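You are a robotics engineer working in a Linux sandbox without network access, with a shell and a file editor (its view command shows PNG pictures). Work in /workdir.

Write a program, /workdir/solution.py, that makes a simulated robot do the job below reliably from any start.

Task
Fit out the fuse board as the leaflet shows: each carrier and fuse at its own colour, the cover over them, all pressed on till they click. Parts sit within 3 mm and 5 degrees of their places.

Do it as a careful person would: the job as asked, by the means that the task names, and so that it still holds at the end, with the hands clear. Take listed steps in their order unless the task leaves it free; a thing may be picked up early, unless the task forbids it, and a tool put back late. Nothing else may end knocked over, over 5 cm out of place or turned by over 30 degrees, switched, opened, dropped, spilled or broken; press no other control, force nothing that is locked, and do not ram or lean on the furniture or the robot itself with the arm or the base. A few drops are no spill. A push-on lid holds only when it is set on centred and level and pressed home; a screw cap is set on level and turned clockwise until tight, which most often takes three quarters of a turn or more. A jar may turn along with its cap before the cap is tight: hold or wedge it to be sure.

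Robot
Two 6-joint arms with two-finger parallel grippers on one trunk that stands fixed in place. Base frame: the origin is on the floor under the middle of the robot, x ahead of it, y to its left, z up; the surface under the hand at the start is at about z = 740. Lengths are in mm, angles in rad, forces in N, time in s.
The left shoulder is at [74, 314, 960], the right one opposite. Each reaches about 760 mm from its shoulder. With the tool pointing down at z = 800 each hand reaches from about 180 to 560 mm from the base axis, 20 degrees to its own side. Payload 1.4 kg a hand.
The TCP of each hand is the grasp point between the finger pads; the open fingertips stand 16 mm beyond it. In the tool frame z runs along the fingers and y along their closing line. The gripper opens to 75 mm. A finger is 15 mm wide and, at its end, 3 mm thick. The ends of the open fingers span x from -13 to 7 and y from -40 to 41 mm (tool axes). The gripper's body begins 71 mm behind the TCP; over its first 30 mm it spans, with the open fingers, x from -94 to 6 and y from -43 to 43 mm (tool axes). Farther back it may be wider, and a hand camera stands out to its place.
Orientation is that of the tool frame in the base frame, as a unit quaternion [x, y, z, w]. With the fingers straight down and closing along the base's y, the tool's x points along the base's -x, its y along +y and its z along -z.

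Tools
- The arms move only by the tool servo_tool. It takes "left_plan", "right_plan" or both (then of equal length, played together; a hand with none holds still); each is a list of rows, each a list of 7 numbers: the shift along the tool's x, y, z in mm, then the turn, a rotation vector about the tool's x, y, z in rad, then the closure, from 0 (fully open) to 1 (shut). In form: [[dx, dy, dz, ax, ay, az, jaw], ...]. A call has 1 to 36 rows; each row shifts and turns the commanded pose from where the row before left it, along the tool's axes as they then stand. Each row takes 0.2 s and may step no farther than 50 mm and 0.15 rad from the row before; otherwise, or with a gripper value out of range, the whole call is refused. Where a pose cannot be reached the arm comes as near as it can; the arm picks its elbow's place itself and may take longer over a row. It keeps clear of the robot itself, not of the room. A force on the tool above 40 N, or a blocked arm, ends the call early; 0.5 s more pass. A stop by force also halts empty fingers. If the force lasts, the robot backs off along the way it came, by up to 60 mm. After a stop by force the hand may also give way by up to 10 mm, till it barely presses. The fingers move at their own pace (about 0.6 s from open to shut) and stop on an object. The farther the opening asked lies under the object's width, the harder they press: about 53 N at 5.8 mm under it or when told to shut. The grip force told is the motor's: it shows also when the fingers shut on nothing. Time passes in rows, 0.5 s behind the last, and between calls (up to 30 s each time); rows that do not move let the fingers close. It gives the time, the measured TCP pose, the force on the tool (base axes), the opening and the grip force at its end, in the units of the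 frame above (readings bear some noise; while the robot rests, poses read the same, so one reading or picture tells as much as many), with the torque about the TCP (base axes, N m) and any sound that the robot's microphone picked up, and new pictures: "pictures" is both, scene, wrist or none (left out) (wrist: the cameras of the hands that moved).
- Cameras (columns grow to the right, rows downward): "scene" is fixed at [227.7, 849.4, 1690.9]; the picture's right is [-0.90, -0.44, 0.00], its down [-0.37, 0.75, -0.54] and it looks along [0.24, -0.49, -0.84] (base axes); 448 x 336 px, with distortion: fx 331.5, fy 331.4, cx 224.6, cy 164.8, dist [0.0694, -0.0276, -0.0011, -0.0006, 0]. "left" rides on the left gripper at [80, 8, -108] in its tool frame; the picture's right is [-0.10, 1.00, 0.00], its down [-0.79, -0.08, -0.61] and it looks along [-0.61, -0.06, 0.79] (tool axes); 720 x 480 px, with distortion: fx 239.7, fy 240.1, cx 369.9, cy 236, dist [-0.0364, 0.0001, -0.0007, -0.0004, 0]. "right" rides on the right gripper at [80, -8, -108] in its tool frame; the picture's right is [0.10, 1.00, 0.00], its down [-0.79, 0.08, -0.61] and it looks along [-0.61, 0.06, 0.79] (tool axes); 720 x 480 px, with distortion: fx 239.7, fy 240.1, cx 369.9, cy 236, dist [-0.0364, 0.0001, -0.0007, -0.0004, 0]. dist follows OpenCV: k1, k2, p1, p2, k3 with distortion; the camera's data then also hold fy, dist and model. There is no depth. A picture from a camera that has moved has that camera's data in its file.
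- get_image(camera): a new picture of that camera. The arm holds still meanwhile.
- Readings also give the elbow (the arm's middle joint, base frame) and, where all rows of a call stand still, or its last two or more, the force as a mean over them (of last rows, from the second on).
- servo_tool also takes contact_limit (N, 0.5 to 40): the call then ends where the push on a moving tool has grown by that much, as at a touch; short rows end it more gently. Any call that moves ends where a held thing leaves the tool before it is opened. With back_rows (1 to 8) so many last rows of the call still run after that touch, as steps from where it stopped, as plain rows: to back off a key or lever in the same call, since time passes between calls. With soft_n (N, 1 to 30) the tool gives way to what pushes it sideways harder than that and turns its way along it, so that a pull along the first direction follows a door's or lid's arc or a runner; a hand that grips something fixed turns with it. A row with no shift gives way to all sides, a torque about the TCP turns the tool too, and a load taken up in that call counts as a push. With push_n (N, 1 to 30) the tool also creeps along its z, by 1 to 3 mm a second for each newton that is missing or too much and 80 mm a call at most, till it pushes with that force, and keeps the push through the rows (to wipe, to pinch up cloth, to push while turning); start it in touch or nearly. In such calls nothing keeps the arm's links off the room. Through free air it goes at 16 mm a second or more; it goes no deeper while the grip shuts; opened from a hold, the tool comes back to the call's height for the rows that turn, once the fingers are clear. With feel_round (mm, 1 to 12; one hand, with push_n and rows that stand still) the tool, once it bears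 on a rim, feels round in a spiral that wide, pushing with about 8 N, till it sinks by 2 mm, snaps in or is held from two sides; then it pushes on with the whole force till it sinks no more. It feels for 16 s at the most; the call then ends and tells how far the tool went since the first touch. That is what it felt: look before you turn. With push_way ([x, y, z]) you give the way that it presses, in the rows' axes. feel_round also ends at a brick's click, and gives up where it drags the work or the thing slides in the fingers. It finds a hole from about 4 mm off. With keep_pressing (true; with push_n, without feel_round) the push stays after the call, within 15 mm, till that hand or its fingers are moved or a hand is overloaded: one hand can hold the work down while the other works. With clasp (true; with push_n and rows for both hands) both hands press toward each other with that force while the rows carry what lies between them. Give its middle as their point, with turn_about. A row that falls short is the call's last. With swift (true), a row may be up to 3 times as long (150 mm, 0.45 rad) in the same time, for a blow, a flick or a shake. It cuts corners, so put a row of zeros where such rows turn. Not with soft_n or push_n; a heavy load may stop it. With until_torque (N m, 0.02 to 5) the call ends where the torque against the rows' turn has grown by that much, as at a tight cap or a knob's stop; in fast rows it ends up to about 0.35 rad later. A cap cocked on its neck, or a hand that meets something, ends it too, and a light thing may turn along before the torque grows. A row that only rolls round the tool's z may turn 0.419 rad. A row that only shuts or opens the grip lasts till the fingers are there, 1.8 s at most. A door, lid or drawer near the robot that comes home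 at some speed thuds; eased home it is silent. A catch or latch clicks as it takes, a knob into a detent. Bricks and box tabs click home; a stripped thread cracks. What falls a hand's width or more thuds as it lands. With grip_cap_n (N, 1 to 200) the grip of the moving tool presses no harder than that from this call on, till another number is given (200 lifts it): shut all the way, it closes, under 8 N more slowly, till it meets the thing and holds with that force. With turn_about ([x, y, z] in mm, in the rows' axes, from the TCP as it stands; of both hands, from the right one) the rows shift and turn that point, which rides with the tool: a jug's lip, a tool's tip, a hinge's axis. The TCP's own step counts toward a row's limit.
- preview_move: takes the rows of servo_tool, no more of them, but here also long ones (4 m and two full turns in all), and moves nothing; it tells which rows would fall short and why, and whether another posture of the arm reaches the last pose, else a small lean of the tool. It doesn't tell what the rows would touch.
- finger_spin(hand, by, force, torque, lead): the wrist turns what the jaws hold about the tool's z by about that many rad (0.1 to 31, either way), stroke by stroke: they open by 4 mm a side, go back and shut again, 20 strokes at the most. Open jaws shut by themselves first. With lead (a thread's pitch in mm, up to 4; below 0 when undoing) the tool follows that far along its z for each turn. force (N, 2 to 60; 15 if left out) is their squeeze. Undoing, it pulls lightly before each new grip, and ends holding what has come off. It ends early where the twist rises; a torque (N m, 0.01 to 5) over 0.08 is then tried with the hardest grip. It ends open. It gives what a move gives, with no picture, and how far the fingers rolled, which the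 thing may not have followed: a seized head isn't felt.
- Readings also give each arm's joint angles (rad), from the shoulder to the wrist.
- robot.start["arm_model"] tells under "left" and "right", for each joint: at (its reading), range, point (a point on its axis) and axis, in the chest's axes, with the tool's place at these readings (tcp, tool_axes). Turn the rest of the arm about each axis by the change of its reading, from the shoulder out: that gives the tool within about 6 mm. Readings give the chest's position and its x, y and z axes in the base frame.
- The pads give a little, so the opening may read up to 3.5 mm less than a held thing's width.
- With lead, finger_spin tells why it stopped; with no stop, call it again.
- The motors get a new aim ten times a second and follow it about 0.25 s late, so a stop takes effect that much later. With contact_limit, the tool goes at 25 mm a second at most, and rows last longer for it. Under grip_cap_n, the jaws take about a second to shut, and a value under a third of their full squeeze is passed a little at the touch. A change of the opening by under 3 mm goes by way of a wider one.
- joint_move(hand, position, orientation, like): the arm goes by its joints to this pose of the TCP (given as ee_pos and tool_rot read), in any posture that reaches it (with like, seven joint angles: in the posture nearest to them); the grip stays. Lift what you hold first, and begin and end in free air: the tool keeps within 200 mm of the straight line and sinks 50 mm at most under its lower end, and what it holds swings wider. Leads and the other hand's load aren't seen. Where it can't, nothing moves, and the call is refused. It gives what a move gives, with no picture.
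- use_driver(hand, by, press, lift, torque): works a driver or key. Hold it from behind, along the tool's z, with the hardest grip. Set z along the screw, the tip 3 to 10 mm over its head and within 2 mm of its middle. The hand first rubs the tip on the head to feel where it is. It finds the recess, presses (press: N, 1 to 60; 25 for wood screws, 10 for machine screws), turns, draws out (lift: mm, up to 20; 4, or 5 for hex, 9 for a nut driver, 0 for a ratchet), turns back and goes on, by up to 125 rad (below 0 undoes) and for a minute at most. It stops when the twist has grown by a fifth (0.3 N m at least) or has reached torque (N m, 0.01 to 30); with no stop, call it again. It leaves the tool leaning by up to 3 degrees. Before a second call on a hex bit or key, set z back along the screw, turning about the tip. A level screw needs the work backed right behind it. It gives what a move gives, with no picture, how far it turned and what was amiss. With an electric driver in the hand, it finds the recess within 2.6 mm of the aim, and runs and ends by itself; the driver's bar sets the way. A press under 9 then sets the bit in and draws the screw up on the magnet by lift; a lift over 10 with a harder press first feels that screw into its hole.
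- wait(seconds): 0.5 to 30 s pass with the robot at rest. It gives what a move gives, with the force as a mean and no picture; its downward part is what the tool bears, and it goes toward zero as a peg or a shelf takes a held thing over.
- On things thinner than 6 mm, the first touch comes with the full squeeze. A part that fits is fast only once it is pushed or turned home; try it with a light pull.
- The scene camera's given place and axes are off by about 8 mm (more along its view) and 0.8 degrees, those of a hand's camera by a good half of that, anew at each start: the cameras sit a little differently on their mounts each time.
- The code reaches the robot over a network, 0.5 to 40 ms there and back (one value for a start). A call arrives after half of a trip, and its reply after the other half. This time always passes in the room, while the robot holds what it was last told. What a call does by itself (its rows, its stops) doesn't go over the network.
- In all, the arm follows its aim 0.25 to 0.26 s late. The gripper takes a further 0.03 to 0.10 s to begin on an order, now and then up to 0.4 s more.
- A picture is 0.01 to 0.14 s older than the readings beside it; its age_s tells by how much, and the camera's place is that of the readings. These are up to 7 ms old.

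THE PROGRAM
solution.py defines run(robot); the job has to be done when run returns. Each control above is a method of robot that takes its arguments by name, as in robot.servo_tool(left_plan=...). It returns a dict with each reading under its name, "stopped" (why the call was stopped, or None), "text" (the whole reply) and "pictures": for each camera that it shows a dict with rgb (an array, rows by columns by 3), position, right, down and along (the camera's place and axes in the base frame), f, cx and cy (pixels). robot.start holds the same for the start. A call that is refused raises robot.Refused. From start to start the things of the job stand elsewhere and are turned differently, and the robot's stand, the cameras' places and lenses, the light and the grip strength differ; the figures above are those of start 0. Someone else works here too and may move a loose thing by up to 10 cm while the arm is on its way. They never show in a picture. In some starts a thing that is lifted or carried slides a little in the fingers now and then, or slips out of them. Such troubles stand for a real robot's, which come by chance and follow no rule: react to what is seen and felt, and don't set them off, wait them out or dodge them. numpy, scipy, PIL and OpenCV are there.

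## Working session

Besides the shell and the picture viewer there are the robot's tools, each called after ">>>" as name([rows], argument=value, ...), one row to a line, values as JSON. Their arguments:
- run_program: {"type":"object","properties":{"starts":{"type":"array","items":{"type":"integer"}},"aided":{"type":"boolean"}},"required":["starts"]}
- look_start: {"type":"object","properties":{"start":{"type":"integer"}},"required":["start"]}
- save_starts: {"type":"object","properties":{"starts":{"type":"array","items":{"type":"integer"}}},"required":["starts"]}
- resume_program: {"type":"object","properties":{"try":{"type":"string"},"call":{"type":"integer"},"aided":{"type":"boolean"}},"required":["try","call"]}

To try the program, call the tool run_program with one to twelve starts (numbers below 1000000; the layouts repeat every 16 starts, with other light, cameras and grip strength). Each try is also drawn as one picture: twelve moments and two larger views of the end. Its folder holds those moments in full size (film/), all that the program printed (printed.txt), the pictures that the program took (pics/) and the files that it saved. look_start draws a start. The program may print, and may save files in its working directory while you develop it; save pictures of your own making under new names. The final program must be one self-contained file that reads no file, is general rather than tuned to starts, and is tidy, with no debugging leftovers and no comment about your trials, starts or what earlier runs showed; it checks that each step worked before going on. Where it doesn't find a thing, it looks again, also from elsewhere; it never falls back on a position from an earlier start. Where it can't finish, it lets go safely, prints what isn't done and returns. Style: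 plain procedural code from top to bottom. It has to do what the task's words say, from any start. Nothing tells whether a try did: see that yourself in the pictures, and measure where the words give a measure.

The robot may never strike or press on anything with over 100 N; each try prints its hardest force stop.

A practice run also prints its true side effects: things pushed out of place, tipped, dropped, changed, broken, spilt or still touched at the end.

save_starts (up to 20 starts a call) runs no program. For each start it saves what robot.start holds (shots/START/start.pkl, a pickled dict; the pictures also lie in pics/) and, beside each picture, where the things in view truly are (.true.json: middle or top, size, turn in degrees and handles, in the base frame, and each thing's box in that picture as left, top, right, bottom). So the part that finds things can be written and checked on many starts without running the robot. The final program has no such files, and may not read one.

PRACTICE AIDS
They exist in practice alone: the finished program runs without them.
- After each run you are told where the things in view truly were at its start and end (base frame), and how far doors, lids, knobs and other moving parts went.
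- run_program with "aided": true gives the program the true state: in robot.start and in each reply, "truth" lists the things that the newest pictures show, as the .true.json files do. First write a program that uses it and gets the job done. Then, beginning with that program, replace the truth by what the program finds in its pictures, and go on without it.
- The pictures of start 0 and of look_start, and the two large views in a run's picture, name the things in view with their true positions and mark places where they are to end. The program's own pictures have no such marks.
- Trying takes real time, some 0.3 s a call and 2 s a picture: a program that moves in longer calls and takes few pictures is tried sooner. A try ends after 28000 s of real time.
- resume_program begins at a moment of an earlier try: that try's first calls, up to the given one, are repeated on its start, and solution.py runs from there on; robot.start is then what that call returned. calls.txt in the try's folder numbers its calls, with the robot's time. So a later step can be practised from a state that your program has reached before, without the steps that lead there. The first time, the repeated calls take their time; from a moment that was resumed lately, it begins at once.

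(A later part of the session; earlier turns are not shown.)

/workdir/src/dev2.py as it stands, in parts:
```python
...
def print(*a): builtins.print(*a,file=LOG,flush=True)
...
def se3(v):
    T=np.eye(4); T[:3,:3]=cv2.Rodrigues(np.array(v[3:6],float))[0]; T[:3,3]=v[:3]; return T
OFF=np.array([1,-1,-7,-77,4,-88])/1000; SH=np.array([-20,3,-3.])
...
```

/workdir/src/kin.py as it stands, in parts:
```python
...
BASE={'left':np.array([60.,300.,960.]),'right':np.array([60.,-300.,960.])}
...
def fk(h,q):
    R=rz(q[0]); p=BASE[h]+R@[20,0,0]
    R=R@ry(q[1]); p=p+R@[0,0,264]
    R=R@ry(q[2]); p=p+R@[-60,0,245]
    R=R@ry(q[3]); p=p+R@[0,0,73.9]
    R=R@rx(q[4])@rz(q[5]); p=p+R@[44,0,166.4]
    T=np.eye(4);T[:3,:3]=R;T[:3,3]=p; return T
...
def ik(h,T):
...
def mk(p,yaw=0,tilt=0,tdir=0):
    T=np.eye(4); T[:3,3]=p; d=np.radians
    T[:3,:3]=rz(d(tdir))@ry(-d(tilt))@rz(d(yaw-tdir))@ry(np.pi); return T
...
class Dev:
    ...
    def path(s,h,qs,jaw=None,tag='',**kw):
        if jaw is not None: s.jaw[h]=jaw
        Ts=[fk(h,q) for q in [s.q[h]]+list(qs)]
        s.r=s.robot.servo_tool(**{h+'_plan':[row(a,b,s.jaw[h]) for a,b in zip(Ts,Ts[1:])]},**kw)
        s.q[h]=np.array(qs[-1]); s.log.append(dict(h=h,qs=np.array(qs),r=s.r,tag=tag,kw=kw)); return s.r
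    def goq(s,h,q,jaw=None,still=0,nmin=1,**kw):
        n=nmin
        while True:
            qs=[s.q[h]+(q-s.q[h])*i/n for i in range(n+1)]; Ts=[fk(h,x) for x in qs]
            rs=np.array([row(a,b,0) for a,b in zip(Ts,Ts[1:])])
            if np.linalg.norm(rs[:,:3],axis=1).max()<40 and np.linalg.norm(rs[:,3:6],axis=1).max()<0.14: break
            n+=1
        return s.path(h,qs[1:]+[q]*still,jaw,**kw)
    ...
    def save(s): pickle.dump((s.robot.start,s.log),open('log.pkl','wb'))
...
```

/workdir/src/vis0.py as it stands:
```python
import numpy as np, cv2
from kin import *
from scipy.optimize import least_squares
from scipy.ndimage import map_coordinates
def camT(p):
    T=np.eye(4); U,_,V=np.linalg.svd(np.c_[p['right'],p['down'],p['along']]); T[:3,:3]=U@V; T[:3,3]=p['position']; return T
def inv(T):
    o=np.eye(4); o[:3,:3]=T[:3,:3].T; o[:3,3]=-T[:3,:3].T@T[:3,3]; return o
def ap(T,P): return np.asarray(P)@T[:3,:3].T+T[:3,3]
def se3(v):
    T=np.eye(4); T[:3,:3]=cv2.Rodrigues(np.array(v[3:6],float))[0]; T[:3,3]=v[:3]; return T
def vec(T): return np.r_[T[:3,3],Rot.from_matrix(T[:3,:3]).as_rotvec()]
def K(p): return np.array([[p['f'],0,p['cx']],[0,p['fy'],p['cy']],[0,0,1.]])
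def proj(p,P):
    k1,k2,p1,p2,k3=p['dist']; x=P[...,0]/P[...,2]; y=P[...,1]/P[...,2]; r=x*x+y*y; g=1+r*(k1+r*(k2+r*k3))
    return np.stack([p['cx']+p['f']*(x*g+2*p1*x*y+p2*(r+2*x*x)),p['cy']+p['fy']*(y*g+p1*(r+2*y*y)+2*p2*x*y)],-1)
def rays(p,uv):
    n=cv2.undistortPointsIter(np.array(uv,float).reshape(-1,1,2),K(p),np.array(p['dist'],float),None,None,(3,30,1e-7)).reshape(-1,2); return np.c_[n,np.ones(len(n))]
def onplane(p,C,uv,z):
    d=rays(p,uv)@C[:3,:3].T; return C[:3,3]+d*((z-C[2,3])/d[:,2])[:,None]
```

```bash
cd /workdir; cat t2.py; cat mont.py; ls shots/0 shots/0/pics; cat shots/0/pics/*scene.true.json | head -80
```

```text
import sys; sys.path.insert(0,'src')
from vis0 import *
names='pitch bw bl by h0 h1 sw sl lw l0 l1 pw'.split()
G0=np.array([52,16,36,10,12,36,12,6.5,23,-57,-37,65.])
def rect(cx,cy,hx,hy,z,n,tag):
    c=np.array([[cx-hx,cy-hy,z],[cx+hx,cy-hy,z],[cx+hx,cy+hy,z],[cx-hx,cy+hy,z]]);o=[]
    for i in range(4):
        a,b=c[i],c[(i+1)%4]; m=n[i%2]
        for t in np.linspace(0,1,m+2)[1:-1]: o.append(np.r_[a+(b-a)*t,(b-a)/np.linalg.norm(b-a),tag])
    return o
def model(G):
    pitch,bw,bl,by,h0,h1,sw,sl,lw,l0,l1,pw=G; o=[]
    for i in range(4):
        x=(i-1.5)*pitch
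        o+=rect(x,by,bw,bl,h1,(5,10),0)+rect(x,by,sw,sl,h1,(5,2),1)+rect(x,(l0+l1)/2,lw,(l1-l0)/2,h0,(8,3),2)
    o+=rect(0,0,125,pw,h0,(25,14),3)
    return np.array(o)
M0=model(G0); dM=np.array([model(G0+e)-M0 for e in np.eye(len(G0))])
fast=lambda G:M0+np.tensordot(G-G0,dM,1)
def visible(P,c,G):
    ok=np.ones(len(P),bool); d=c-P
    for i in range(4):
        x=(i-1.5)*G[0]; lo=np.array([x-G[1]-1,G[3]-G[2]-1,0]); hi=np.array([x+G[1]+1,G[3]+G[2]+1,G[5]-.1])
        t0=(lo-P)/d;t1=(hi-P)/d; a=np.minimum(t0,t1).max(1);b=np.maximum(t0,t1).min(1); ok&=~((b>a)&(b>0))
    return ok
mask=np.ones((480,720),np.uint8)
cv2.fillPoly(mask,[np.array([(297,203),(314,210),(314,355),(366,355),(366,325),(432,322),(422,195),(440,195),(535,280),(570,335),(520,420),(470,480),(280,480),(235,410),(180,330),(235,255)])],0)
def search(p,img,T,M,R,G):
    P=ap(T,M[:,:3]); uv=proj(p,P); t=proj(p,P+M[:,3:6]@T[:3,:3].T)-uv; t/=np.linalg.norm(t,axis=1)[:,None]; n=np.c_[t[:,1],-t[:,0]]
    c=inv(T)[:3,3]
    ok=(P[:,2]>20)&(uv[:,0]>8)&(uv[:,0]<712)&(uv[:,1]>8)&(uv[:,1]<472)&visible(M[:,:3],c,G)&(np.hypot(P[:,0],P[:,1])<2.2*P[:,2])
    out=np.c_[M[:,4],-M[:,3],0*M[:,3]]; facing=((c-M[:,:3])*out).sum(1)>0
    ok&=~((M[:,6]==3)&facing)&~((M[:,6]==0)&facing)
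    ok[ok]=mask[uv[ok,1].astype(int),uv[ok,0].astype(int)]>0
    i=np.where(ok)[0]; s=np.arange(-R,R+.01,.25)
    X=(uv[i,None]+s[None,:,None]*n[i,None])
    pr=np.stack([map_coordinates(img[...,k],[X[...,1],X[...,0]],order=3,prefilter=False) for k in range(3)],-1)
    g=np.linalg.norm(np.gradient(pr,axis=1),axis=2); j=g[:,1:-1].argmax(1)+1; a=np.arange(len(i))
    den=g[a,j-1]-2*g[a,j]+g[a,j+1]; off=s[j]+.25*.5*(g[a,j-1]-g[a,j+1])/np.minimum(den,-1e-6)
    good=(g[a,j]>3)&(g[a,j]>=g[a,j-1])&(g[a,j]>=g[a,j+1])
    return i[good],(uv[i]+off[:,None]*n[i])[good],n[i][good]
HUE=[(55,85),(18,32),(-8,8),(100,120)]
def blobs(rgb):
    hsv=cv2.cvtColor(rgb,cv2.COLOR_RGB2HSV).astype(int);o=[]
    for a,b in HUE:
        m=(((hsv[...,0]-a)%180<=b-a)&(hsv[...,1]>(130 if a==18 else 80))&(hsv[...,2]>60)).astype(np.uint8)
        n,l,st,c=cv2.connectedComponentsWithStats(m); o.append(c[1:][st[1:,4]>40])
    return o
B=se3([442,283,740,0,0,np.radians(15)])
if __name__=='__main__':
  V=[]
  for s in (0,16,32):
    st,log=pickle.load(open(f'runs/005_start{s}/log.pkl','rb'))
    for e in log:
        if e['tag']!='view': continue
        p=e['r']['pictures']['left']; T=inv(camT(p))@B; bl=blobs(p['rgb'])
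        Q=np.array([[(i-1.5)*52,10,36] for i in range(4)]+[[(i-1.5)*52,-47,12] for i in range(4)])
        best=None
        for it in range(60):
            rng=np.random.default_rng(it); T1=se3(np.r_[rng.normal(0,5,3),rng.normal(0,.05,3)])@T
            for gate in (25,10):
                uv=proj(p,ap(T1,Q)); m=[(k,bl[k%4][np.argmin(np.linalg.norm(bl[k%4]-uv[k],axis=1))]) for k in range(8) if len(bl[k%4])]
                m=[(k,u) for k,u in m if np.linalg.norm(u-uv[k])<gate]
                if len(m)<4: break
                k=[a for a,b in m];U=np.array([b for a,b in m])
                r=least_squares(lambda v:np.r_[(proj(p,ap(se3(v)@T,Q[k]))-U).ravel(),v[:3]/8,v[3:]/.06],np.zeros(6),loss='cauchy'); T1=se3(r.x)@T
            else:
                sc=(np.linalg.norm(proj(p,ap(T1,Q[k]))-U,axis=1)<2.5).sum()
                if best is None or sc>best[0]: best=(sc,T1)
                if sc>=6: break
        if best is None or best[0]<5: print('skip');continue
        V.append(dict(s=s,p=p,T=best[1],e=e,img=p['rgb'].astype(np.float32)))
  G=G0.copy()
  for R in (5,4,3,2,2):
    M=fast(G); A=np.zeros((len(G),len(G)));b=np.zeros(len(G))
    for v in V:
        i,U,n=search(v['p'],v['img'],v['T'],M,R,G)
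        f=lambda x,G=G:((proj(v['p'],ap(se3(x)@v['T'],fast(G)[i,:3]))-U)*n).sum(1)
        r=least_squares(f,np.zeros(6),loss='cauchy',f_scale=R/6,x_scale=[1,1,1,.01,.01,.01]); v['T']=se3(r.x)@v['T']; z=np.zeros(6); r0=f(z)
        J=np.array([(f(e*1e-5)-r0)/1e-5 for e in np.eye(6)]).T; Jg=np.array([(f(z,G+e*1e-3)-r0)/1e-3 for e in np.eye(len(G))]).T
        w=1/np.sqrt(1+(r0/(R/6))**2); J*=w[:,None];Jg*=w[:,None]; Jg-=J@np.linalg.lstsq(J,Jg,rcond=None)[0]
        A+=Jg.T@Jg;b+=Jg.T@(r0*w); v['res']=r0; v['i']=i
    A[5,5]+=1e9; G=G-np.linalg.solve(A,b); print(dict(zip(names,G.round(2).tolist())),np.median([np.median(abs(v['res'])) for v in V]))
  print([round(float(np.median(abs(v['res']))),2) for v in V])
  for v in V: del v['img']
  pickle.dump(V,open('V.pkl','wb'))
  # mean ortho picture
  for z,name in ((G[5],'top'),(G[4],'plate')):
    X,Y=np.meshgrid(np.arange(-135,135,.2),np.arange(75,-75,-.2)); P=np.stack([X,Y,0*X+z],-1); acc=[]
    for v in V[::4]:
        uv=proj(v['p'],ap(v['T'],P)).astype(np.float32); acc.append(cv2.remap(v['p']['rgb'],uv[...,0],uv[...,1],cv2.INTER_CUBIC))
    cv2.imwrite(f'v/{name}.png',np.median(acc,0)[...,::-1])
#!/usr/bin/env python3
# mont.py out cols scale [crop x0,y0,x1,y1|-] files...
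import sys,cv2,numpy as np,os
out,cols,sc,crop=sys.argv[1],int(sys.argv[2]),float(sys.argv[3]),sys.argv[4]
ims=[]
for f in sys.argv[5:]:
    c=crop
    if '@' in f: f,c=f.split('@')
    im=cv2.imread(f)
    if c!='-':
        x0,y0,x1,y1=map(int,c.split(',')); im=im[y0:y1,x0:x1]
    im=cv2.resize(im,None,fx=sc,fy=sc,interpolation=cv2.INTER_CUBIC if sc>1 else cv2.INTER_AREA)
    cv2.putText(im,os.path.basename(f)[:-4],(4,14),0,0.5,(255,0,255),1)
    ims.append(im)
H=max(i.shape[0] for i in ims);W=max(i.shape[1] for i in ims)
ims=[cv2.copyMakeBorder(i,0,H-i.shape[0],0,W-i.shape[1],0) for i in ims]
while len(ims)%cols: ims.append(np.zeros_like(ims[0]))
cv2.imwrite(out,np.vstack([np.hstack(ims[i:i+cols]) for i in range(0,len(ims),cols)]))
shots/0:
pics
start.pkl

shots/0/pics:
000_left.json
000_left.png
000_left.true.json
000_right.json
000_right.png
000_right.true.json
000_scene.json
000_scene.png
000_scene.true.json
{"time_s": 0.0, "things": [{"name": "slate fuse board", "centre": [442.0, 283.0, 758.0], "size": [250.0, 131.0, 37.0], "yaw": 15.0, "tilt": 0, "foot_top_z": [740.0, 777.0], "box": [202, 146, 282, 189]}, {"name": "green fuse carrier", "centre": [414.0, 485.0, 769.0], "size": [26.0, 68.0, 41.0], "yaw": -101.0, "tilt": 0, "foot_top_z": [748.0, 789.0], "box": [211, 210, 234, 230]}, {"name": "green fuse", "centre": [354.0, -16.0, 757.0], "size": [14.0, 51.0, 14.0], "yaw": -85.0, "tilt": 5, "foot_top_z": [750.0, 765.0], "box": [291, 111, 305, 119]}, {"name": "yellow fuse carrier", "centre": [340.0, 657.0, 761.0], "size": [26.0, 68.0, 41.0], "yaw": 56.0, "tilt": 0, "foot_top_z": [740.0, 781.0], "box": [209, 272, 229, 301]}, {"name": "yellow fuse", "centre": [532.0, -21.0, 747.0], "size": [14.0, 51.0, 14.0], "yaw": 67.0, "tilt": 0, "foot_top_z": [740.0, 754.0], "box":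 [248, 96, 260, 106]}, {"name": "red fuse carrier", "centre": [451.0, 423.0, 769.0], "size": [26.0, 68.0, 41.0], "yaw": -92.0, "tilt": 0, "foot_top_z": [748.0, 789.0], "box": [210, 189, 233, 207]}, {"name": "red fuse", "centre": [342.0, 131.0, 747.0], "size": [14.0, 51.0, 14.0], "yaw": -51.0, "tilt": 0, "foot_top_z": [740.0, 754.0], "box": [279, 143, 294, 150]}, {"name": "blue fuse carrier", "centre": [496.0, 540.0, 769.0], "size": [26.0, 68.0, 41.0], "yaw": -96.0, "tilt": 0, "foot_top_z": [748.0, 789.0], "box": [179, 214, 202, 234]}, {"name": "blue fuse", "centre": [359.0, -64.0, 757.0], "size": [14.0, 51.0, 14.0], "yaw": -85.0, "tilt": 5, "foot_top_z": [750.0, 765.0], "box": [294, 102, 309, 110]}, {"name": "clear fuse cover", "centre": [604.0, -140.0, 783.0], "size": [204.0, 84.0, 86.0], "yaw": -22.0, "tilt": 0, "foot_top_z": [740.0, 826.0], "box": [225, 48, 277, 94]}, {"name": "fuse holder", "centre": [357.0, -41.0, 747.0], "size": [200.0, 75.0, 14.0], "yaw": -85.0, "tilt": 0, "foot_top_z": [740.0, 754.0], "box": [282, 91, 315, 136]}, {"name": "carrier holder", "centre": [454.0, 513.0, 751.0], "size": [230.0, 85.0, 22.0], "yaw": -92.0, "tilt": 0, "foot_top_z": [740.0, 762.0], "box": [174, 188, 237, 266]}]}
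```

```bash
cd /workdir; python3 mont.py v/scenes.png 4 1 - $(for i in $(seq 0 15); do echo shots/$i/pics/000_scene.png; done); python3 - <<'E'
import json,glob
for s in range(16):
    T={}
    for f in glob.glob(f'shots/{s}/pics/*.true.json'):
        for t in json.load(open(f))['things']: T[t['name']]=t
    o=[]
    for n in sorted(T):
        t=T[n]; k=''.join(w[0] for w in n.split())
        o.append(f"{k}({t['centre'][0]:.0f},{t['centre'][1]:.0f},{t['centre'][2]-740:.0f},{t['yaw']:.0f}"+(f",t{t['tilt']}" if t['tilt'] else '')+')')
    print(s,' '.join(o))
E
cat src/e5.py
```

```text
0 bf(359,-64,17,-85,t5) bfc(496,540,29,-96) ch(454,513,11,-92) cfc(604,-140,43,-22) fh(357,-41,7,-85) gf(354,-16,17,-85,t5) gfc(414,485,29,-101) rf(342,131,7,-51) rfc(451,423,29,-92) sfb(442,283,18,15) yf(532,-21,7,67) yfc(340,657,21,56)
1 bf(472,1,17,-95,t5) bfc(468,634,29,-77) ch(475,605,11,-77) cfc(618,14,43,-79) fh(474,25,7,-95) gf(347,30,7,-86) gfc(481,576,29,-77) rf(368,81,7,51) rfc(562,438,21,80) sfb(511,257,18,26) yf(407,-113,7,95) yfc(635,566,21,-117)
2 bf(421,-191,7,-81) bfc(599,506,29,-95) ch(596,476,11,-95) cfc(643,-210,43,-101) fh(515,-130,7,-90) gf(515,-105,17,-90,t5) gfc(594,446,29,-95) rf(428,87,7,42) rfc(554,376,29,-140) sfb(560,151,18,-89) yf(427,-253,7,-93) yfc(465,458,21,127)
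3 bf(515,-103,17,-90,t5) bfc(666,383,21,70) ch(462,468,11,-104) cfc(685,-175,43,28) fh(515,-80,7,-90) gf(449,14,7,-170) gfc(454,439,29,-104) rf(444,100,7,-78) rfc(440,380,29,-104) sfb(651,199,18,106) yf(425,-143,7,-16) yfc(748,580,21,105)
4 bf(492,-137,17,-76,t5) bfc(614,410,29,-105) ch(606,381,11,-105) cfc(640,-73,43,-93) fh(486,-114,7,-76) gf(370,-125,7,125) gfc(598,352,29,-105) rf(347,39,7,14) rfc(436,293,21,42) sfb(505,171,18,-2) yf(503,-183,17,-76,t5) yfc(400,480,21,126)
5 bf(501,-161,17,-97,t5) bfc(501,540,29,-78) ch(507,510,11,-78) cfc(692,-147,43,145) fh(504,-137,7,-97) gf(429,-100,7,179) gfc(513,481,29,-78) rf(464,4,7,94) rfc(571,352,21,-104) sfb(552,182,18,-42) yf(382,-246,7,-47) yfc(442,642,13,132,t90)
6 bf(346,-240,7,166) bfc(417,459,29,-113) ch(405,432,11,-113) cfc(653,-175,43,33) fh(428,-132,7,-86) gf(426,-107,17,-86,t5) gfc(394,404,29,-113) rf(325,-1,7,-31) rfc(370,349,29,-113) sfb(560,96,18,88) yf(490,-281,7,61) yfc(432,607,21,142)
7 bf(465,-103,17,-90,t5) bfc(608,495,29,-126) ch(590,471,11,-126) cfc(651,-110,43,-6) fh(465,-80,7,-90) gf(465,-55,17,-90,t5) gfc(572,447,29,-126) rf(358,49,7,112) rfc(537,399,29,-126) sfb(513,183,18,-66) yf(492,-240,7,169) yfc(570,673,21,83)
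8 bf(275,61,7,45) bfc(385,545,29,-97) ch(381,515,11,-97) cfc(510,-34,43,-72) fh(365,-30,7,-90) gf(365,-5,17,-90,t5) gfc(377,486,29,-97) rf(270,145,7,-102) rfc(370,426,29,-97) sfb(477,240,18,-116) yf(262,-114,7,53) yfc(516,558,21,-76)
9 bf(267,-157,7,-149) bfc(510,521,29,-107) ch(502,492,11,-107) cfc(467,-133,43,-90) fh(365,-80,7,-90) gf(258,-54,7,-79) gfc(493,464,29,-107) rf(240,2,7,175) rfc(476,406,29,-107) sfb(391,194,18,46) yf(268,-223,7,98) yfc(445,599,13,-176,t90)
10 bf(420,-52,7,102) bfc(637,533,29,-70) cfc(673,51,43,80) fh(515,20,7,-90) gf(437,72,7,119) gfc(430,493,21,2) rf(436,128,7,-57) rfc(499,474,21,86) sfb(516,269,18,-6) yf(504,-124,7,130) yfc(644,755,21,63)
11 bf(400,8,7,-30) bfc(511,574,29,-112) ch(500,546,11,-112) cfc(725,-5,43,-98) fh(465,-30,7,-90) gf(554,-7,7,-132) gfc(489,518,29,-112) rf(360,125,7,-10) rfc(466,463,29,-112) sfb(499,252,18,-95) yf(371,-77,7,71) yfc(576,674,13,-113,t90)
12 bf(448,-188,17,-101,t5) bfc(471,455,29,-94) ch(469,425,11,-94) cfc(628,-102,43,76) fh(453,-165,7,-101) gf(457,-141,17,-101,t5) gfc(467,395,29,-94) rf(332,46,7,73) rfc(462,336,29,-94) sfb(519,161,18,91) yf(353,-215,7,-115) yfc(492,616,21,78)
13 bf(517,-101,17,-89,t5) bfc(429,459,28,103,t21) ch(475,437,11,-86) cfc(662,-169,43,66) fh(517,-78,7,-89) gf(517,-53,17,-89,t5) gfc(477,407,29,-86) rf(432,14,7,-178) rfc(481,347,29,-86) sfb(570,157,18,-169) yf(422,-109,7,-123) yfc(619,630,21,159)
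14 bf(305,-112,7,-76) bfc(343,476,21,-124) ch(566,456,11,-85) cfc(574,-157,43,-71) fh(431,-134,7,-81) gf(427,-110,17,-81,t5) gfc(568,426,29,-85) rf(420,-62,17,-81,t5) rfc(574,366,29,-85) sfb(497,134,18,106) yf(516,-341,7,151) yfc(505,625,21,64)
15 bf(321,-82,17,-67,t5) bfc(404,549,29,-84) cfc(628,-35,43,134) fh(312,-61,7,-67) gf(302,-38,17,-67,t5) gfc(410,490,29,-84) rf(478,105,7,-54) rfc(512,431,21,159) sfb(434,273,18,-170) yf(339,-126,17,-67,t5) yfc(509,601,21,-4)
def run(robot):
    d=Dev(robot); h='left'; d.q[h]=np.array([0.16137119087930685, 0.6208759145144388, 1.5997692766511926, 0.9365533486139661, 0.6034111446844368, 1.537612066046072])
    B=se3([442,283,740,0,0,np.radians(15)]); S=B@se3([27,9.5,36,0,0,0]); name=['red fuse carrier']
    def rel():
        try: c=thing(d.r,name[0])
        except IndexError: return '?'
        return (inv(S)@np.r_[c['centre'],1])[:3].round(1),c['yaw']+165,c['tilt']
    def sh(t): print(t,*rel(),'tcp',(inv(S)@tfk(h,rd(d,h)))[:3,3].round(1),'Fz',d.r['left_wrist_force'][2],d.r['left_finger_gap'],d.r['stopped'] or '',extra(d.r))
    MID=(UP-DN)/2
    def press(Fs):
        for F in Fs:
            q=rd(d,h); qc=q+MID+[0,.027,0,0,0,0]+push(h,q,[0,0,-F]); d.goq(h,qc,still=2); sh(f'F {F}')
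            if d.r['stopped'] or extra(d.r): break
    try:
        P=S@[-1.5,-1.3,0,1]
        name[0]='red fuse'; c=dict(centre=[342,131,747],yaw=-51); x,y,z=c['centre']
        d.goq(h,tik(h,mk([x,y,850],c['yaw']+90)),jaw=.5,pictures='wrist')
        for k in range(3):
            c=thing(d.r,name[0]); x,y,z=c['centre']; yaw=c['yaw']%180-90; line(d,h,mk([x,y,820],yaw))
            T=mk([x,y,785],yaw); line(d,h,T); trim(d,h,T); d.path(h,[d.q[h]],pictures='wrist',tag='f')
            if thing(d.r,name[0])['centre']==c['centre']: break
        T[2,3]=756; line(d,h,T,step=6); trim(d,h,T); d.path(h,[d.q[h]],pictures='wrist',tag='f'); sh('down')
        d.path(h,[d.q[h]]*4,jaw=1,pictures='wrist',tag='f'); sh('shut')
        T[2,3]=860; line(d,h,T,step=15,pictures='wrist',tag='f'); sh('up')
        T=mk([P[0],P[1],850],-75); d.goq(h,tik(h,T)); line(d,h,T); T[2,3]=825; line(d,h,T); trim(d,h,T); sh('over');  d.path(h,[d.q[h]],pictures='wrist',tag='f')
        T[:2,3]-=S[:2,:2]@(rel()[0][:2]-[.5,-.5]); T[2,3]=816; line(d,h,T,step=4); trim(d,h,T); sh('hover'); d.path(h,[d.q[h]],pictures='wrist',tag='f')
        press((1,1,1,1,3,3,6,6,9,9,12,15,18,21,24,28,32))
        d.goq(h,rd(d,h)); sh('relax'); d.path(h,[d.q[h]]*3,jaw=.5,pictures='wrist',tag='fseat'); sh('open')
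        T[2,3]=850; line(d,h,T); sh('up')
        for yaw,tilt,td in ((15,0,0),(15,35,15),(-60,30,-60)):
            d.goq(h,tik(h,mk([P[0]-15*np.cos(np.radians(yaw))*(tilt>0),P[1]-15*np.sin(np.radians(yaw))*(tilt>0),842],yaw,tilt,td)),jaw=0,still=2,pictures='wrist',tag='fseat')
        d.goq(h,tik(h,mk([250,500,900],30)))
        h='right'
        for p,yaw,tilt in (([520,-130,880],20,0),([560,-140,870],20,10),([600,-140,870],20,25),([600,-140,865],68,25),([600,-140,865],-22,25),([570,-140,870],-80,10),([560,-140,870],110,10),([450,100,900],50,25),([450,150,880],50,35),([450,200,880],50,45),([430,120,850],0,30),([430,130,850],100,30),([430,130,850],150,30),([430,130,850],-50,30)):
            d.go(h,mk(p,yaw,tilt,np.degrees(np.arctan2(p[1]+300,p[0]-60))),still=2,pictures='wrist',tag='cov')
    finally: d.save()
```

View /workdir/v/scenes.png

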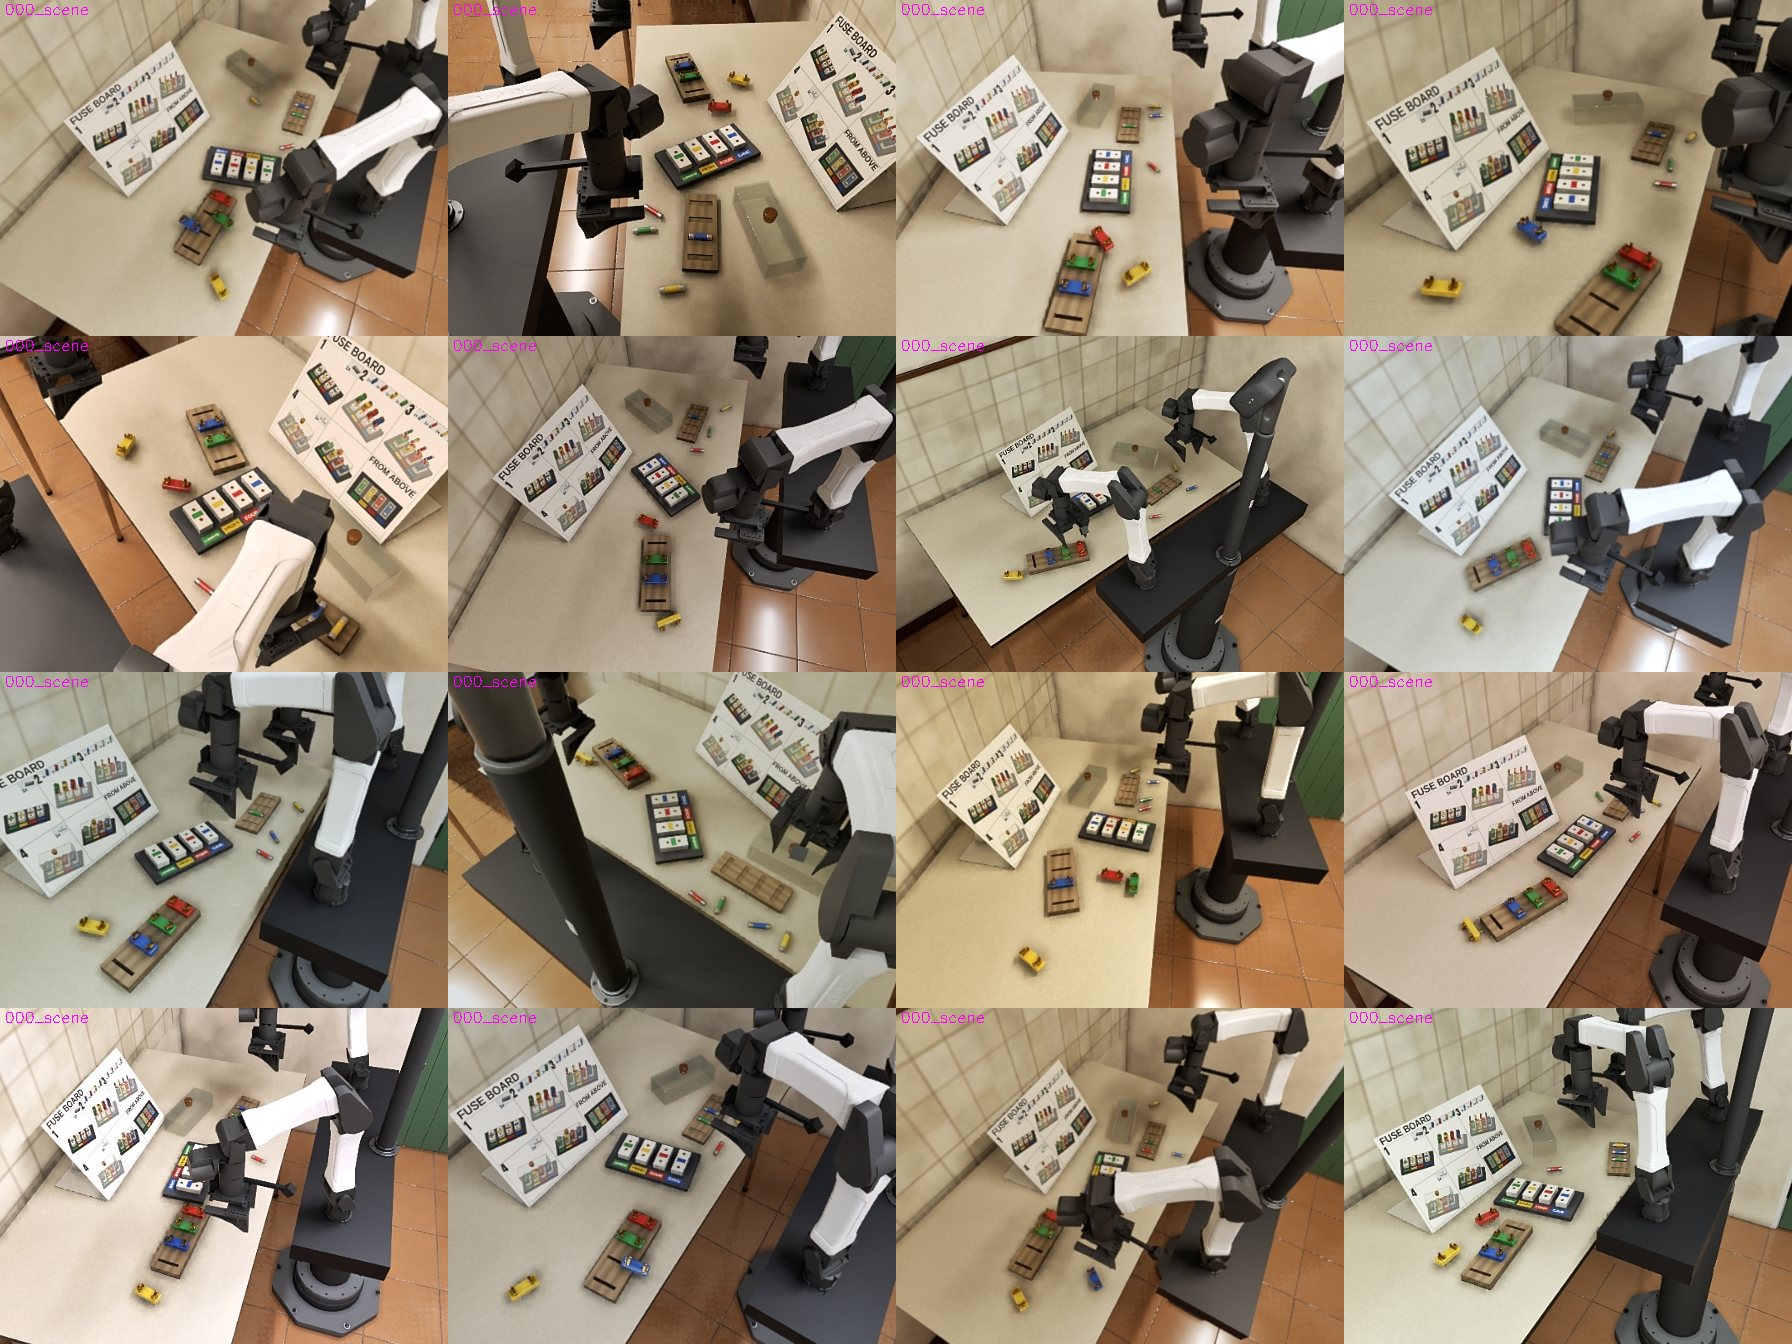

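```bash
cd /workdir; python3 - <<'E'
import pickle,cv2,numpy as np
st,log=pickle.load(open('runs/013_start0/log.pkl','rb'))
ims=[e['r']['pictures'][e['h']]['rgb'][...,::-1] for e in log if e['tag']=='cov']
print(len(ims))
ims=ims[:6]
cv2.imwrite('v/a.png',np.vstack([np.hstack(ims[i:i+2]) for i in range(0,6,2)]))
ims=[e['r']['pictures'][e['h']]['rgb'][60:380,180:560,::-1] for e in log if e['tag'] in('f','fseat')]
st,log=pickle.load(open('runs/010_start0/log.pkl','rb'))
ims+=[e['r']['pictures'][e['h']]['rgb'][60:380,180:560,::-1] for e in log if e['tag'] in('hold','seat')]
print(len(ims))
while len(ims)%4: ims.append(ims[0]*0)
cv2.imwrite('v/b.png',np.vstack([np.hstack(ims[i:i+4]) for i in range(0,len(ims),4)]))
E
```

```text
12
19
```

View /workdir/v/a.png

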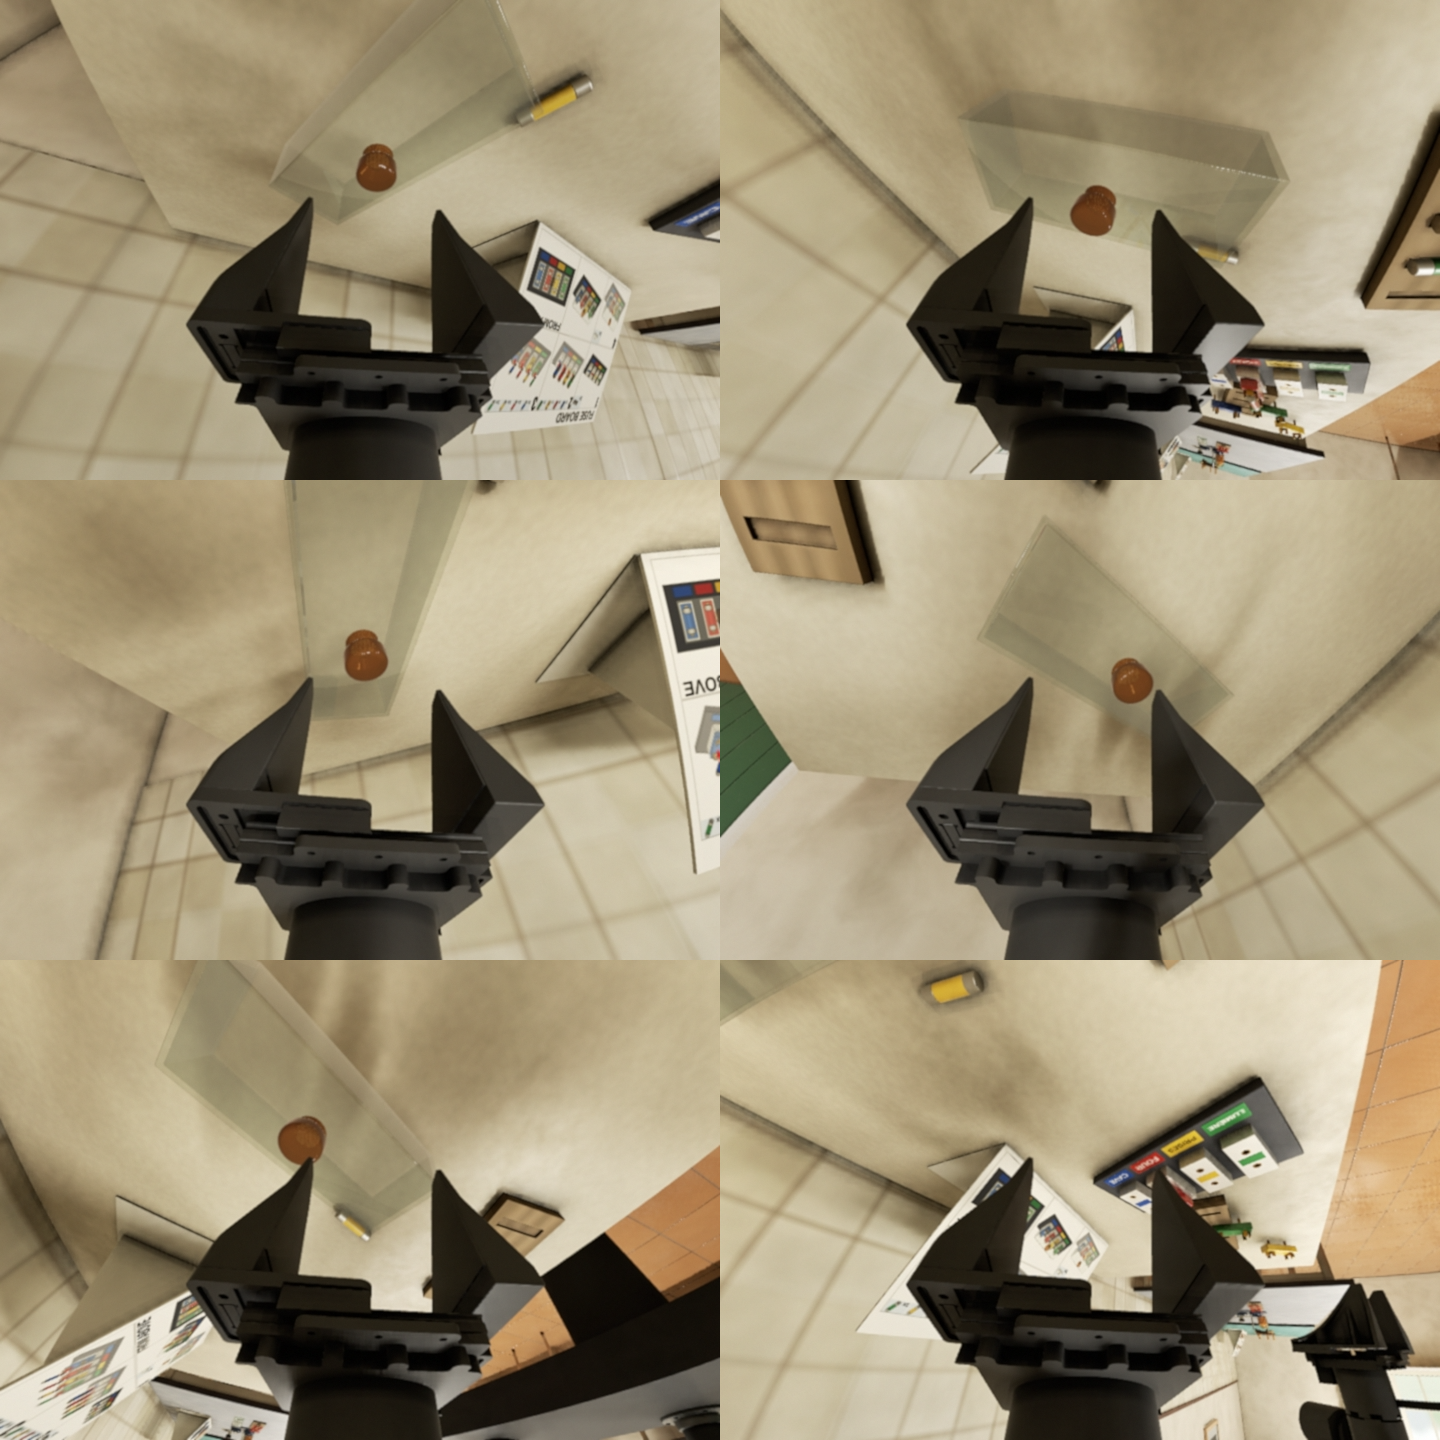

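View /workdir/v/b.png

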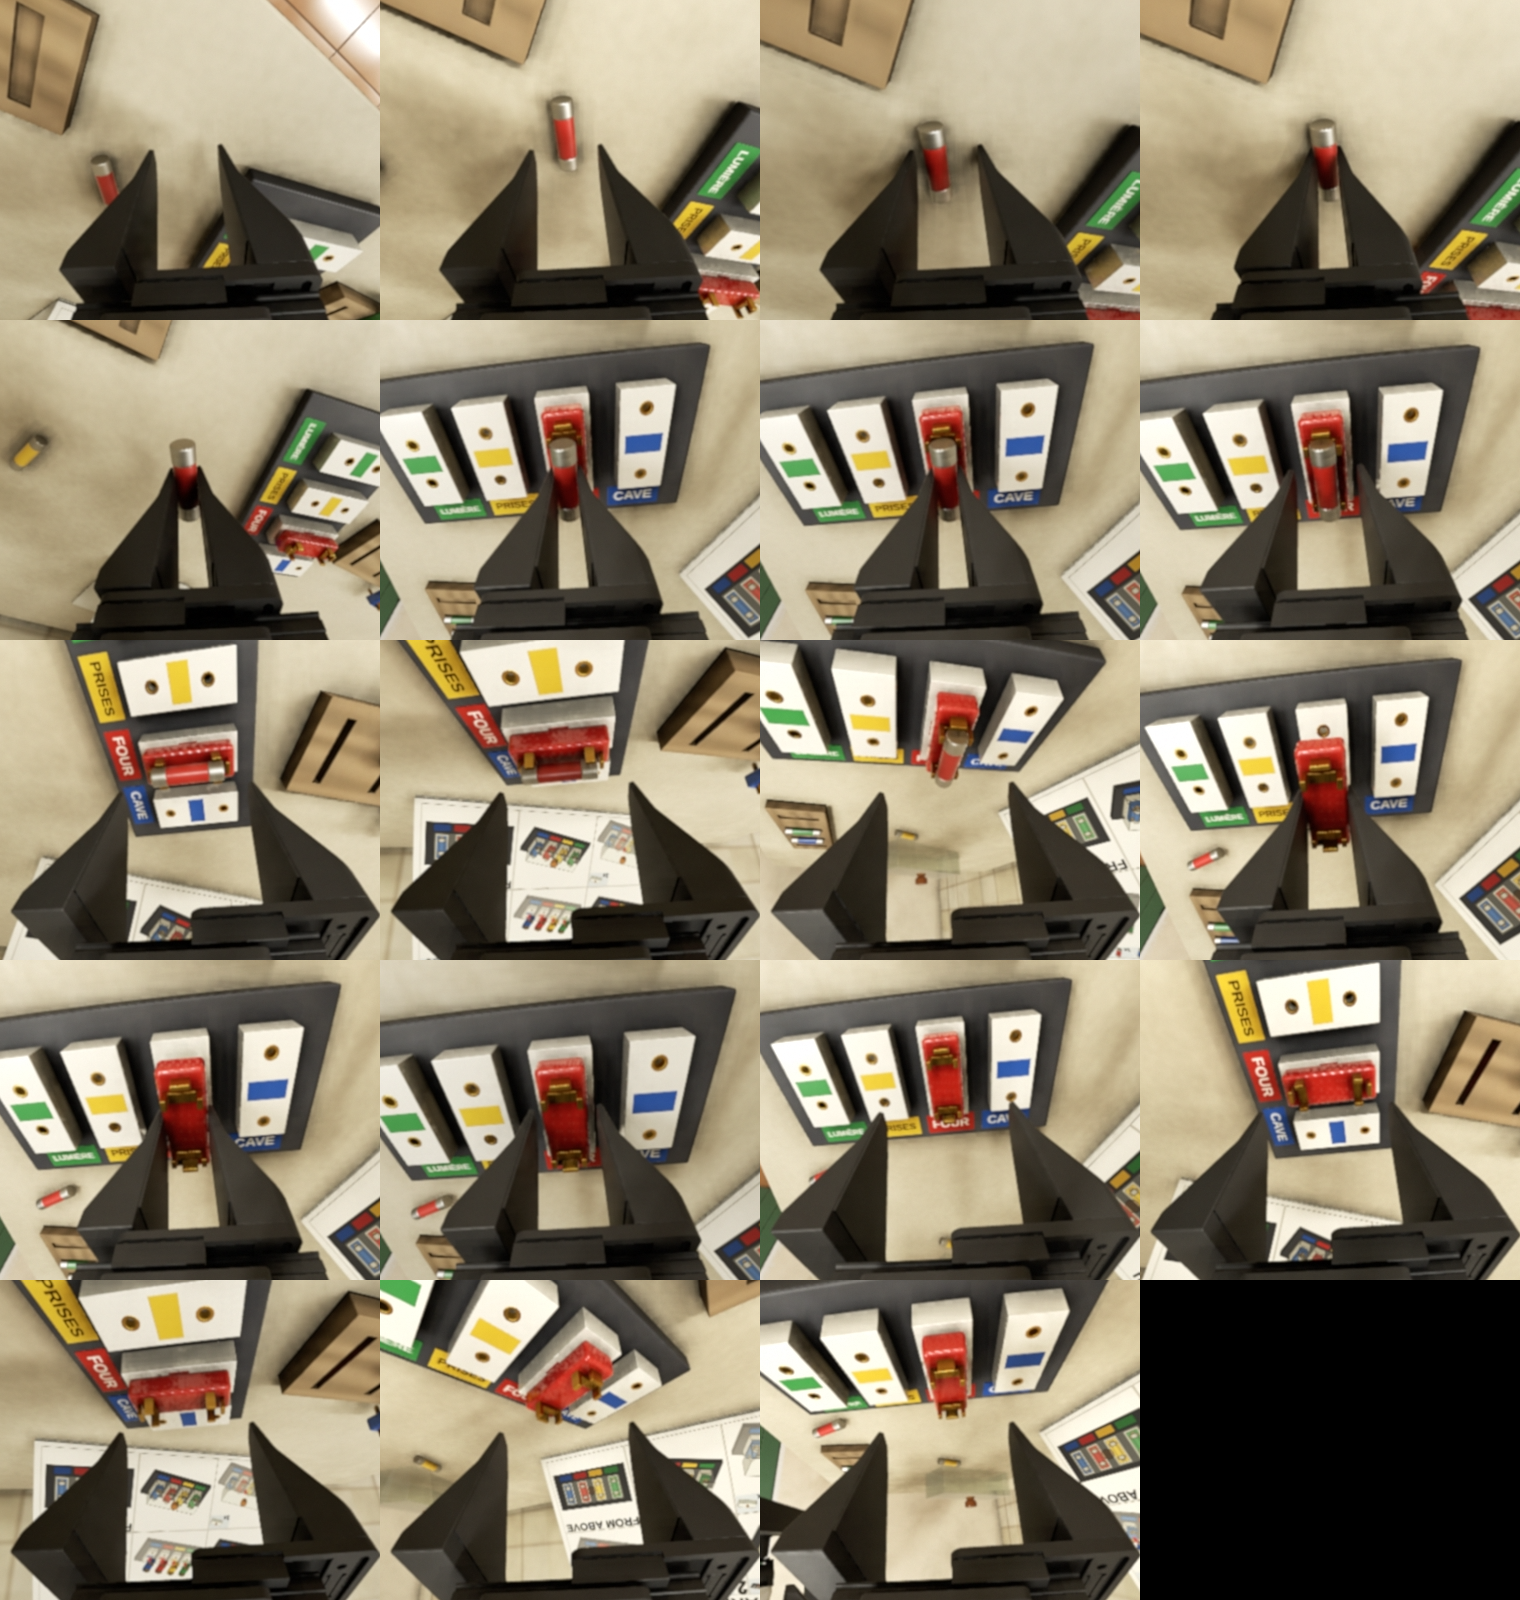

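```bash
cd /workdir; python3 - <<'E'
import pickle,glob,re
seen=set()
for f in sorted(glob.glob('runs/*/log.pkl')):
    try: st,log=pickle.load(open(f,'rb'))
    except Exception as e: continue
    for e in log:
        t=e['r']['text']
        L=[l for l in t.split('\n') if not l.startswith(('left_','right_','chest','time_s'))]
        k=re.sub(r'[-\d.]+','#','\n'.join(L))[:150]
        if k not in seen: seen.add(k); print(f,repr(e['r']['stopped']),'\n'.join(L)[:700],'\n')
print(st.keys()); print(st['pictures']['left'].keys())
E
grep -l -i "leaflet" shots/*/pics/*.true.json | head; ls runs/013_start0 runs/013_start0/film | head -30; du -sh runs; df -h . | tail -1
```

```text
runs/005_start0/log.pkl None left joints allow a turn about the tool's z of: [2.094, -2.094] 

runs/010_start0/log.pkl None left joints allow a turn about the tool's z of: [0.698, -3.491]
heard: snap 

runs/011_start0/log.pkl 'stopped in row 3 (left hand): the arm was blocked (hand on something outside); the commanded pose is now the measured one' left joints allow a turn about the tool's z of: [0.349, 0.0]
stops so far: 1
stopped in row 3 (left hand): the arm was blocked (hand on something outside); the commanded pose is now the measured one 

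runs/011_start0/log.pkl None left hand out of reach, approached as far as the arm can: row 2 (row 2: joint 4 at its end (1 is at the shoulder); short by 37.0 mm and 0.052 rad)
left joints allow a turn about the tool's z of: [0.349, 0.0]
stops so far: 1 

runs/011_start0/log.pkl None left joints allow a turn about the tool's z of: [0.349, 0.0]
stops so far: 1 

runs/012_start0/log.pkl None left hand out of reach, approached as far as the arm can: row 22 (row 22: the arm would meet the other arm; short by 1.0 mm and 0.087 rad)
left joints allow a turn about the tool's z of: [0.0, -2.618] 

runs/013_start0/log.pkl None right joints allow a turn about the tool's z of: [2.094, -1.92] 

dict_keys(['stopped', 'text', 'time_s', 'left_ee_pos', 'left_tool_rot', 'left_wrist_force', 'left_mean force', 'left_wrist_torque', 'left_finger_gap', 'left_finger_force', 'left_joint angles', 'left_elbow', 'right_ee_pos', 'right_tool_rot', 'right_wrist_force', 'right_mean force', 'right_wrist_torque', 'right_finger_gap', 'right_finger_force', 'right_joint angles', 'right_elbow', "left joints allow a turn about the tool's z of", 'chest position', 'chest axes', 'truth', 'pictures', 'arm_model'])
dict_keys(['position', 'right', 'down', 'along', 'f', 'cx', 'cy', 'fy', 'dist', 'model', 'age_s', 'rgb'])
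runs/013_start0:
calls.txt
dev.txt
film
film.png
log.pkl
pics
printed.txt
solution.py

runs/013_start0/film:
00_188s.png
01_199s.png
02_210s.png
03_210s.png
04_222s.png
05_234s.png
06_247s.png
07_261s.png
08_278s.png
09_278s.png
10_298s.png
11_298s.png
458M	runs
/dev/vda        252G  2.0G   80G   3% /
```

```bash
cd /workdir; mkdir -p p; cat > src/e6.py <<'E'
def lookq(d,h,P,dist,roll=None,tilt0=0):
    best=None; az=np.degrees(np.arctan2(P[1]-BASE[h][1],P[0]-60))
    for tilt in range(tilt0,70,5):
        for r in ([roll] if roll is not None else range(-90,91,30)):
            T=mk(P,az+r,tilt,az); T=T@se3([0,0,-dist,0,0,0]); T[:3,3]-=SH
            q=ik(h,T)
            if q is None: continue
            q=q-OFF*(1 if h=='left' else np.array([0,0,0,1,0,0]))
            if abs(q[3])>1.45 or q[2]<.15 or abs(q[5])>2 or q[2]>2.9: continue
            if (T@[80,0,-108,1])[2]<800 or (T@[-94,0,-71,1])[2]<840: continue
            c=tilt+abs(r)*.1
            if best is None or c<best[0]: best=(c,q)
    return None if best is None else best[1]
def run(robot):
    d=Dev(robot)
    HOME=np.array([0,-.45,1.75,1.3,0,0])
    def home(h,a,**kw): d.goq(h,HOME+[a,0,0,0,0,0],**kw)
    things={}
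    def note():
        for t in d.r.get('truth',[]): things[t['name']]=t
        if 'reach' in d.r['text'] or d.r['stopped']: print(len(d.log),[l for l in d.r['text'].split('\n') if 'reach' in l or 'stopped' in l])
    def look(h,P,dist,roll=None,tilt0=0,tag=''):
        q=lookq(d,h,P,dist,roll,tilt0)
        if q is None: print('no look',tag); return
        if abs(q[0]-d.q[h][0])>.25:
            home(h,(q[0]+d.q[h][0])/2); note()
        d.goq(h,q,still=2,pictures='wrist',tag=tag); note()
    try:
        note()
        home('left',d.q['left'][0]); home('right',d.q['right'][0]); home('right',-.3); note()
        for a in (.9,.3,-.2,-.7): home('left',a,still=2,pictures='both' if a==.9 else 'wrist',tag='survey'); note()
        home('left',.7)
        for a in (-.1,.4,.9): home('right',a,still=2,pictures='wrist',tag='survey'); note()
        B=np.array(things['slate fuse board']['centre'])
        for roll,dist in ((0,220),(-70,180),(70,180)): look('right',B,dist,roll,tag='board')
        for n in ('yellow fuse','blue fuse','clear fuse cover'):
            P=np.array(things[n]['centre'])
            look('right',P,150 if 'cover' in n else 90,0,tag=n)
        look('right',P,130,60,tag=n)
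        home('right',-.3,jaw=1,still=4,pictures='wrist',tag='shut')
        for roll,dist,tilt in ((0,120,0),(-70,120,10),(70,120,10),(0,170,35)): look('left',B,dist,roll,tilt,tag='board')
        for n in ('red fuse','green fuse','red fuse carrier','green fuse carrier','blue fuse carrier','yellow fuse carrier'):
            P=np.array(things[n]['centre']); look('left',P,90 if np.hypot(P[0]-60,P[1]-300)<600 else 170,tag=n)
        home('left',.5,jaw=1,still=4,pictures='wrist',tag='shut')
        print({n:t for n,t in things.items() if 'fuse' not in n or 'leaf' in n})
    finally: d.save()
E
cat src/kin.py src/dev2.py src/e6.py > solution.py; python3 - <<'E'
import sys; sys.path.insert(0,'src')
from kin import *
T=fk('left',[0,-.45,1.75,1.3,0,0]); print(T, T@[80,0,-108,1])
E
```

```text
[[  -0.857    0.       0.516  271.363]
 [   0.       1.       0.     300.   ]
 [  -0.516    0.      -0.857 1092.476]
 [   0.       0.       0.       1.   ]] [ 147.138  300.    1143.78     1.   ]
```

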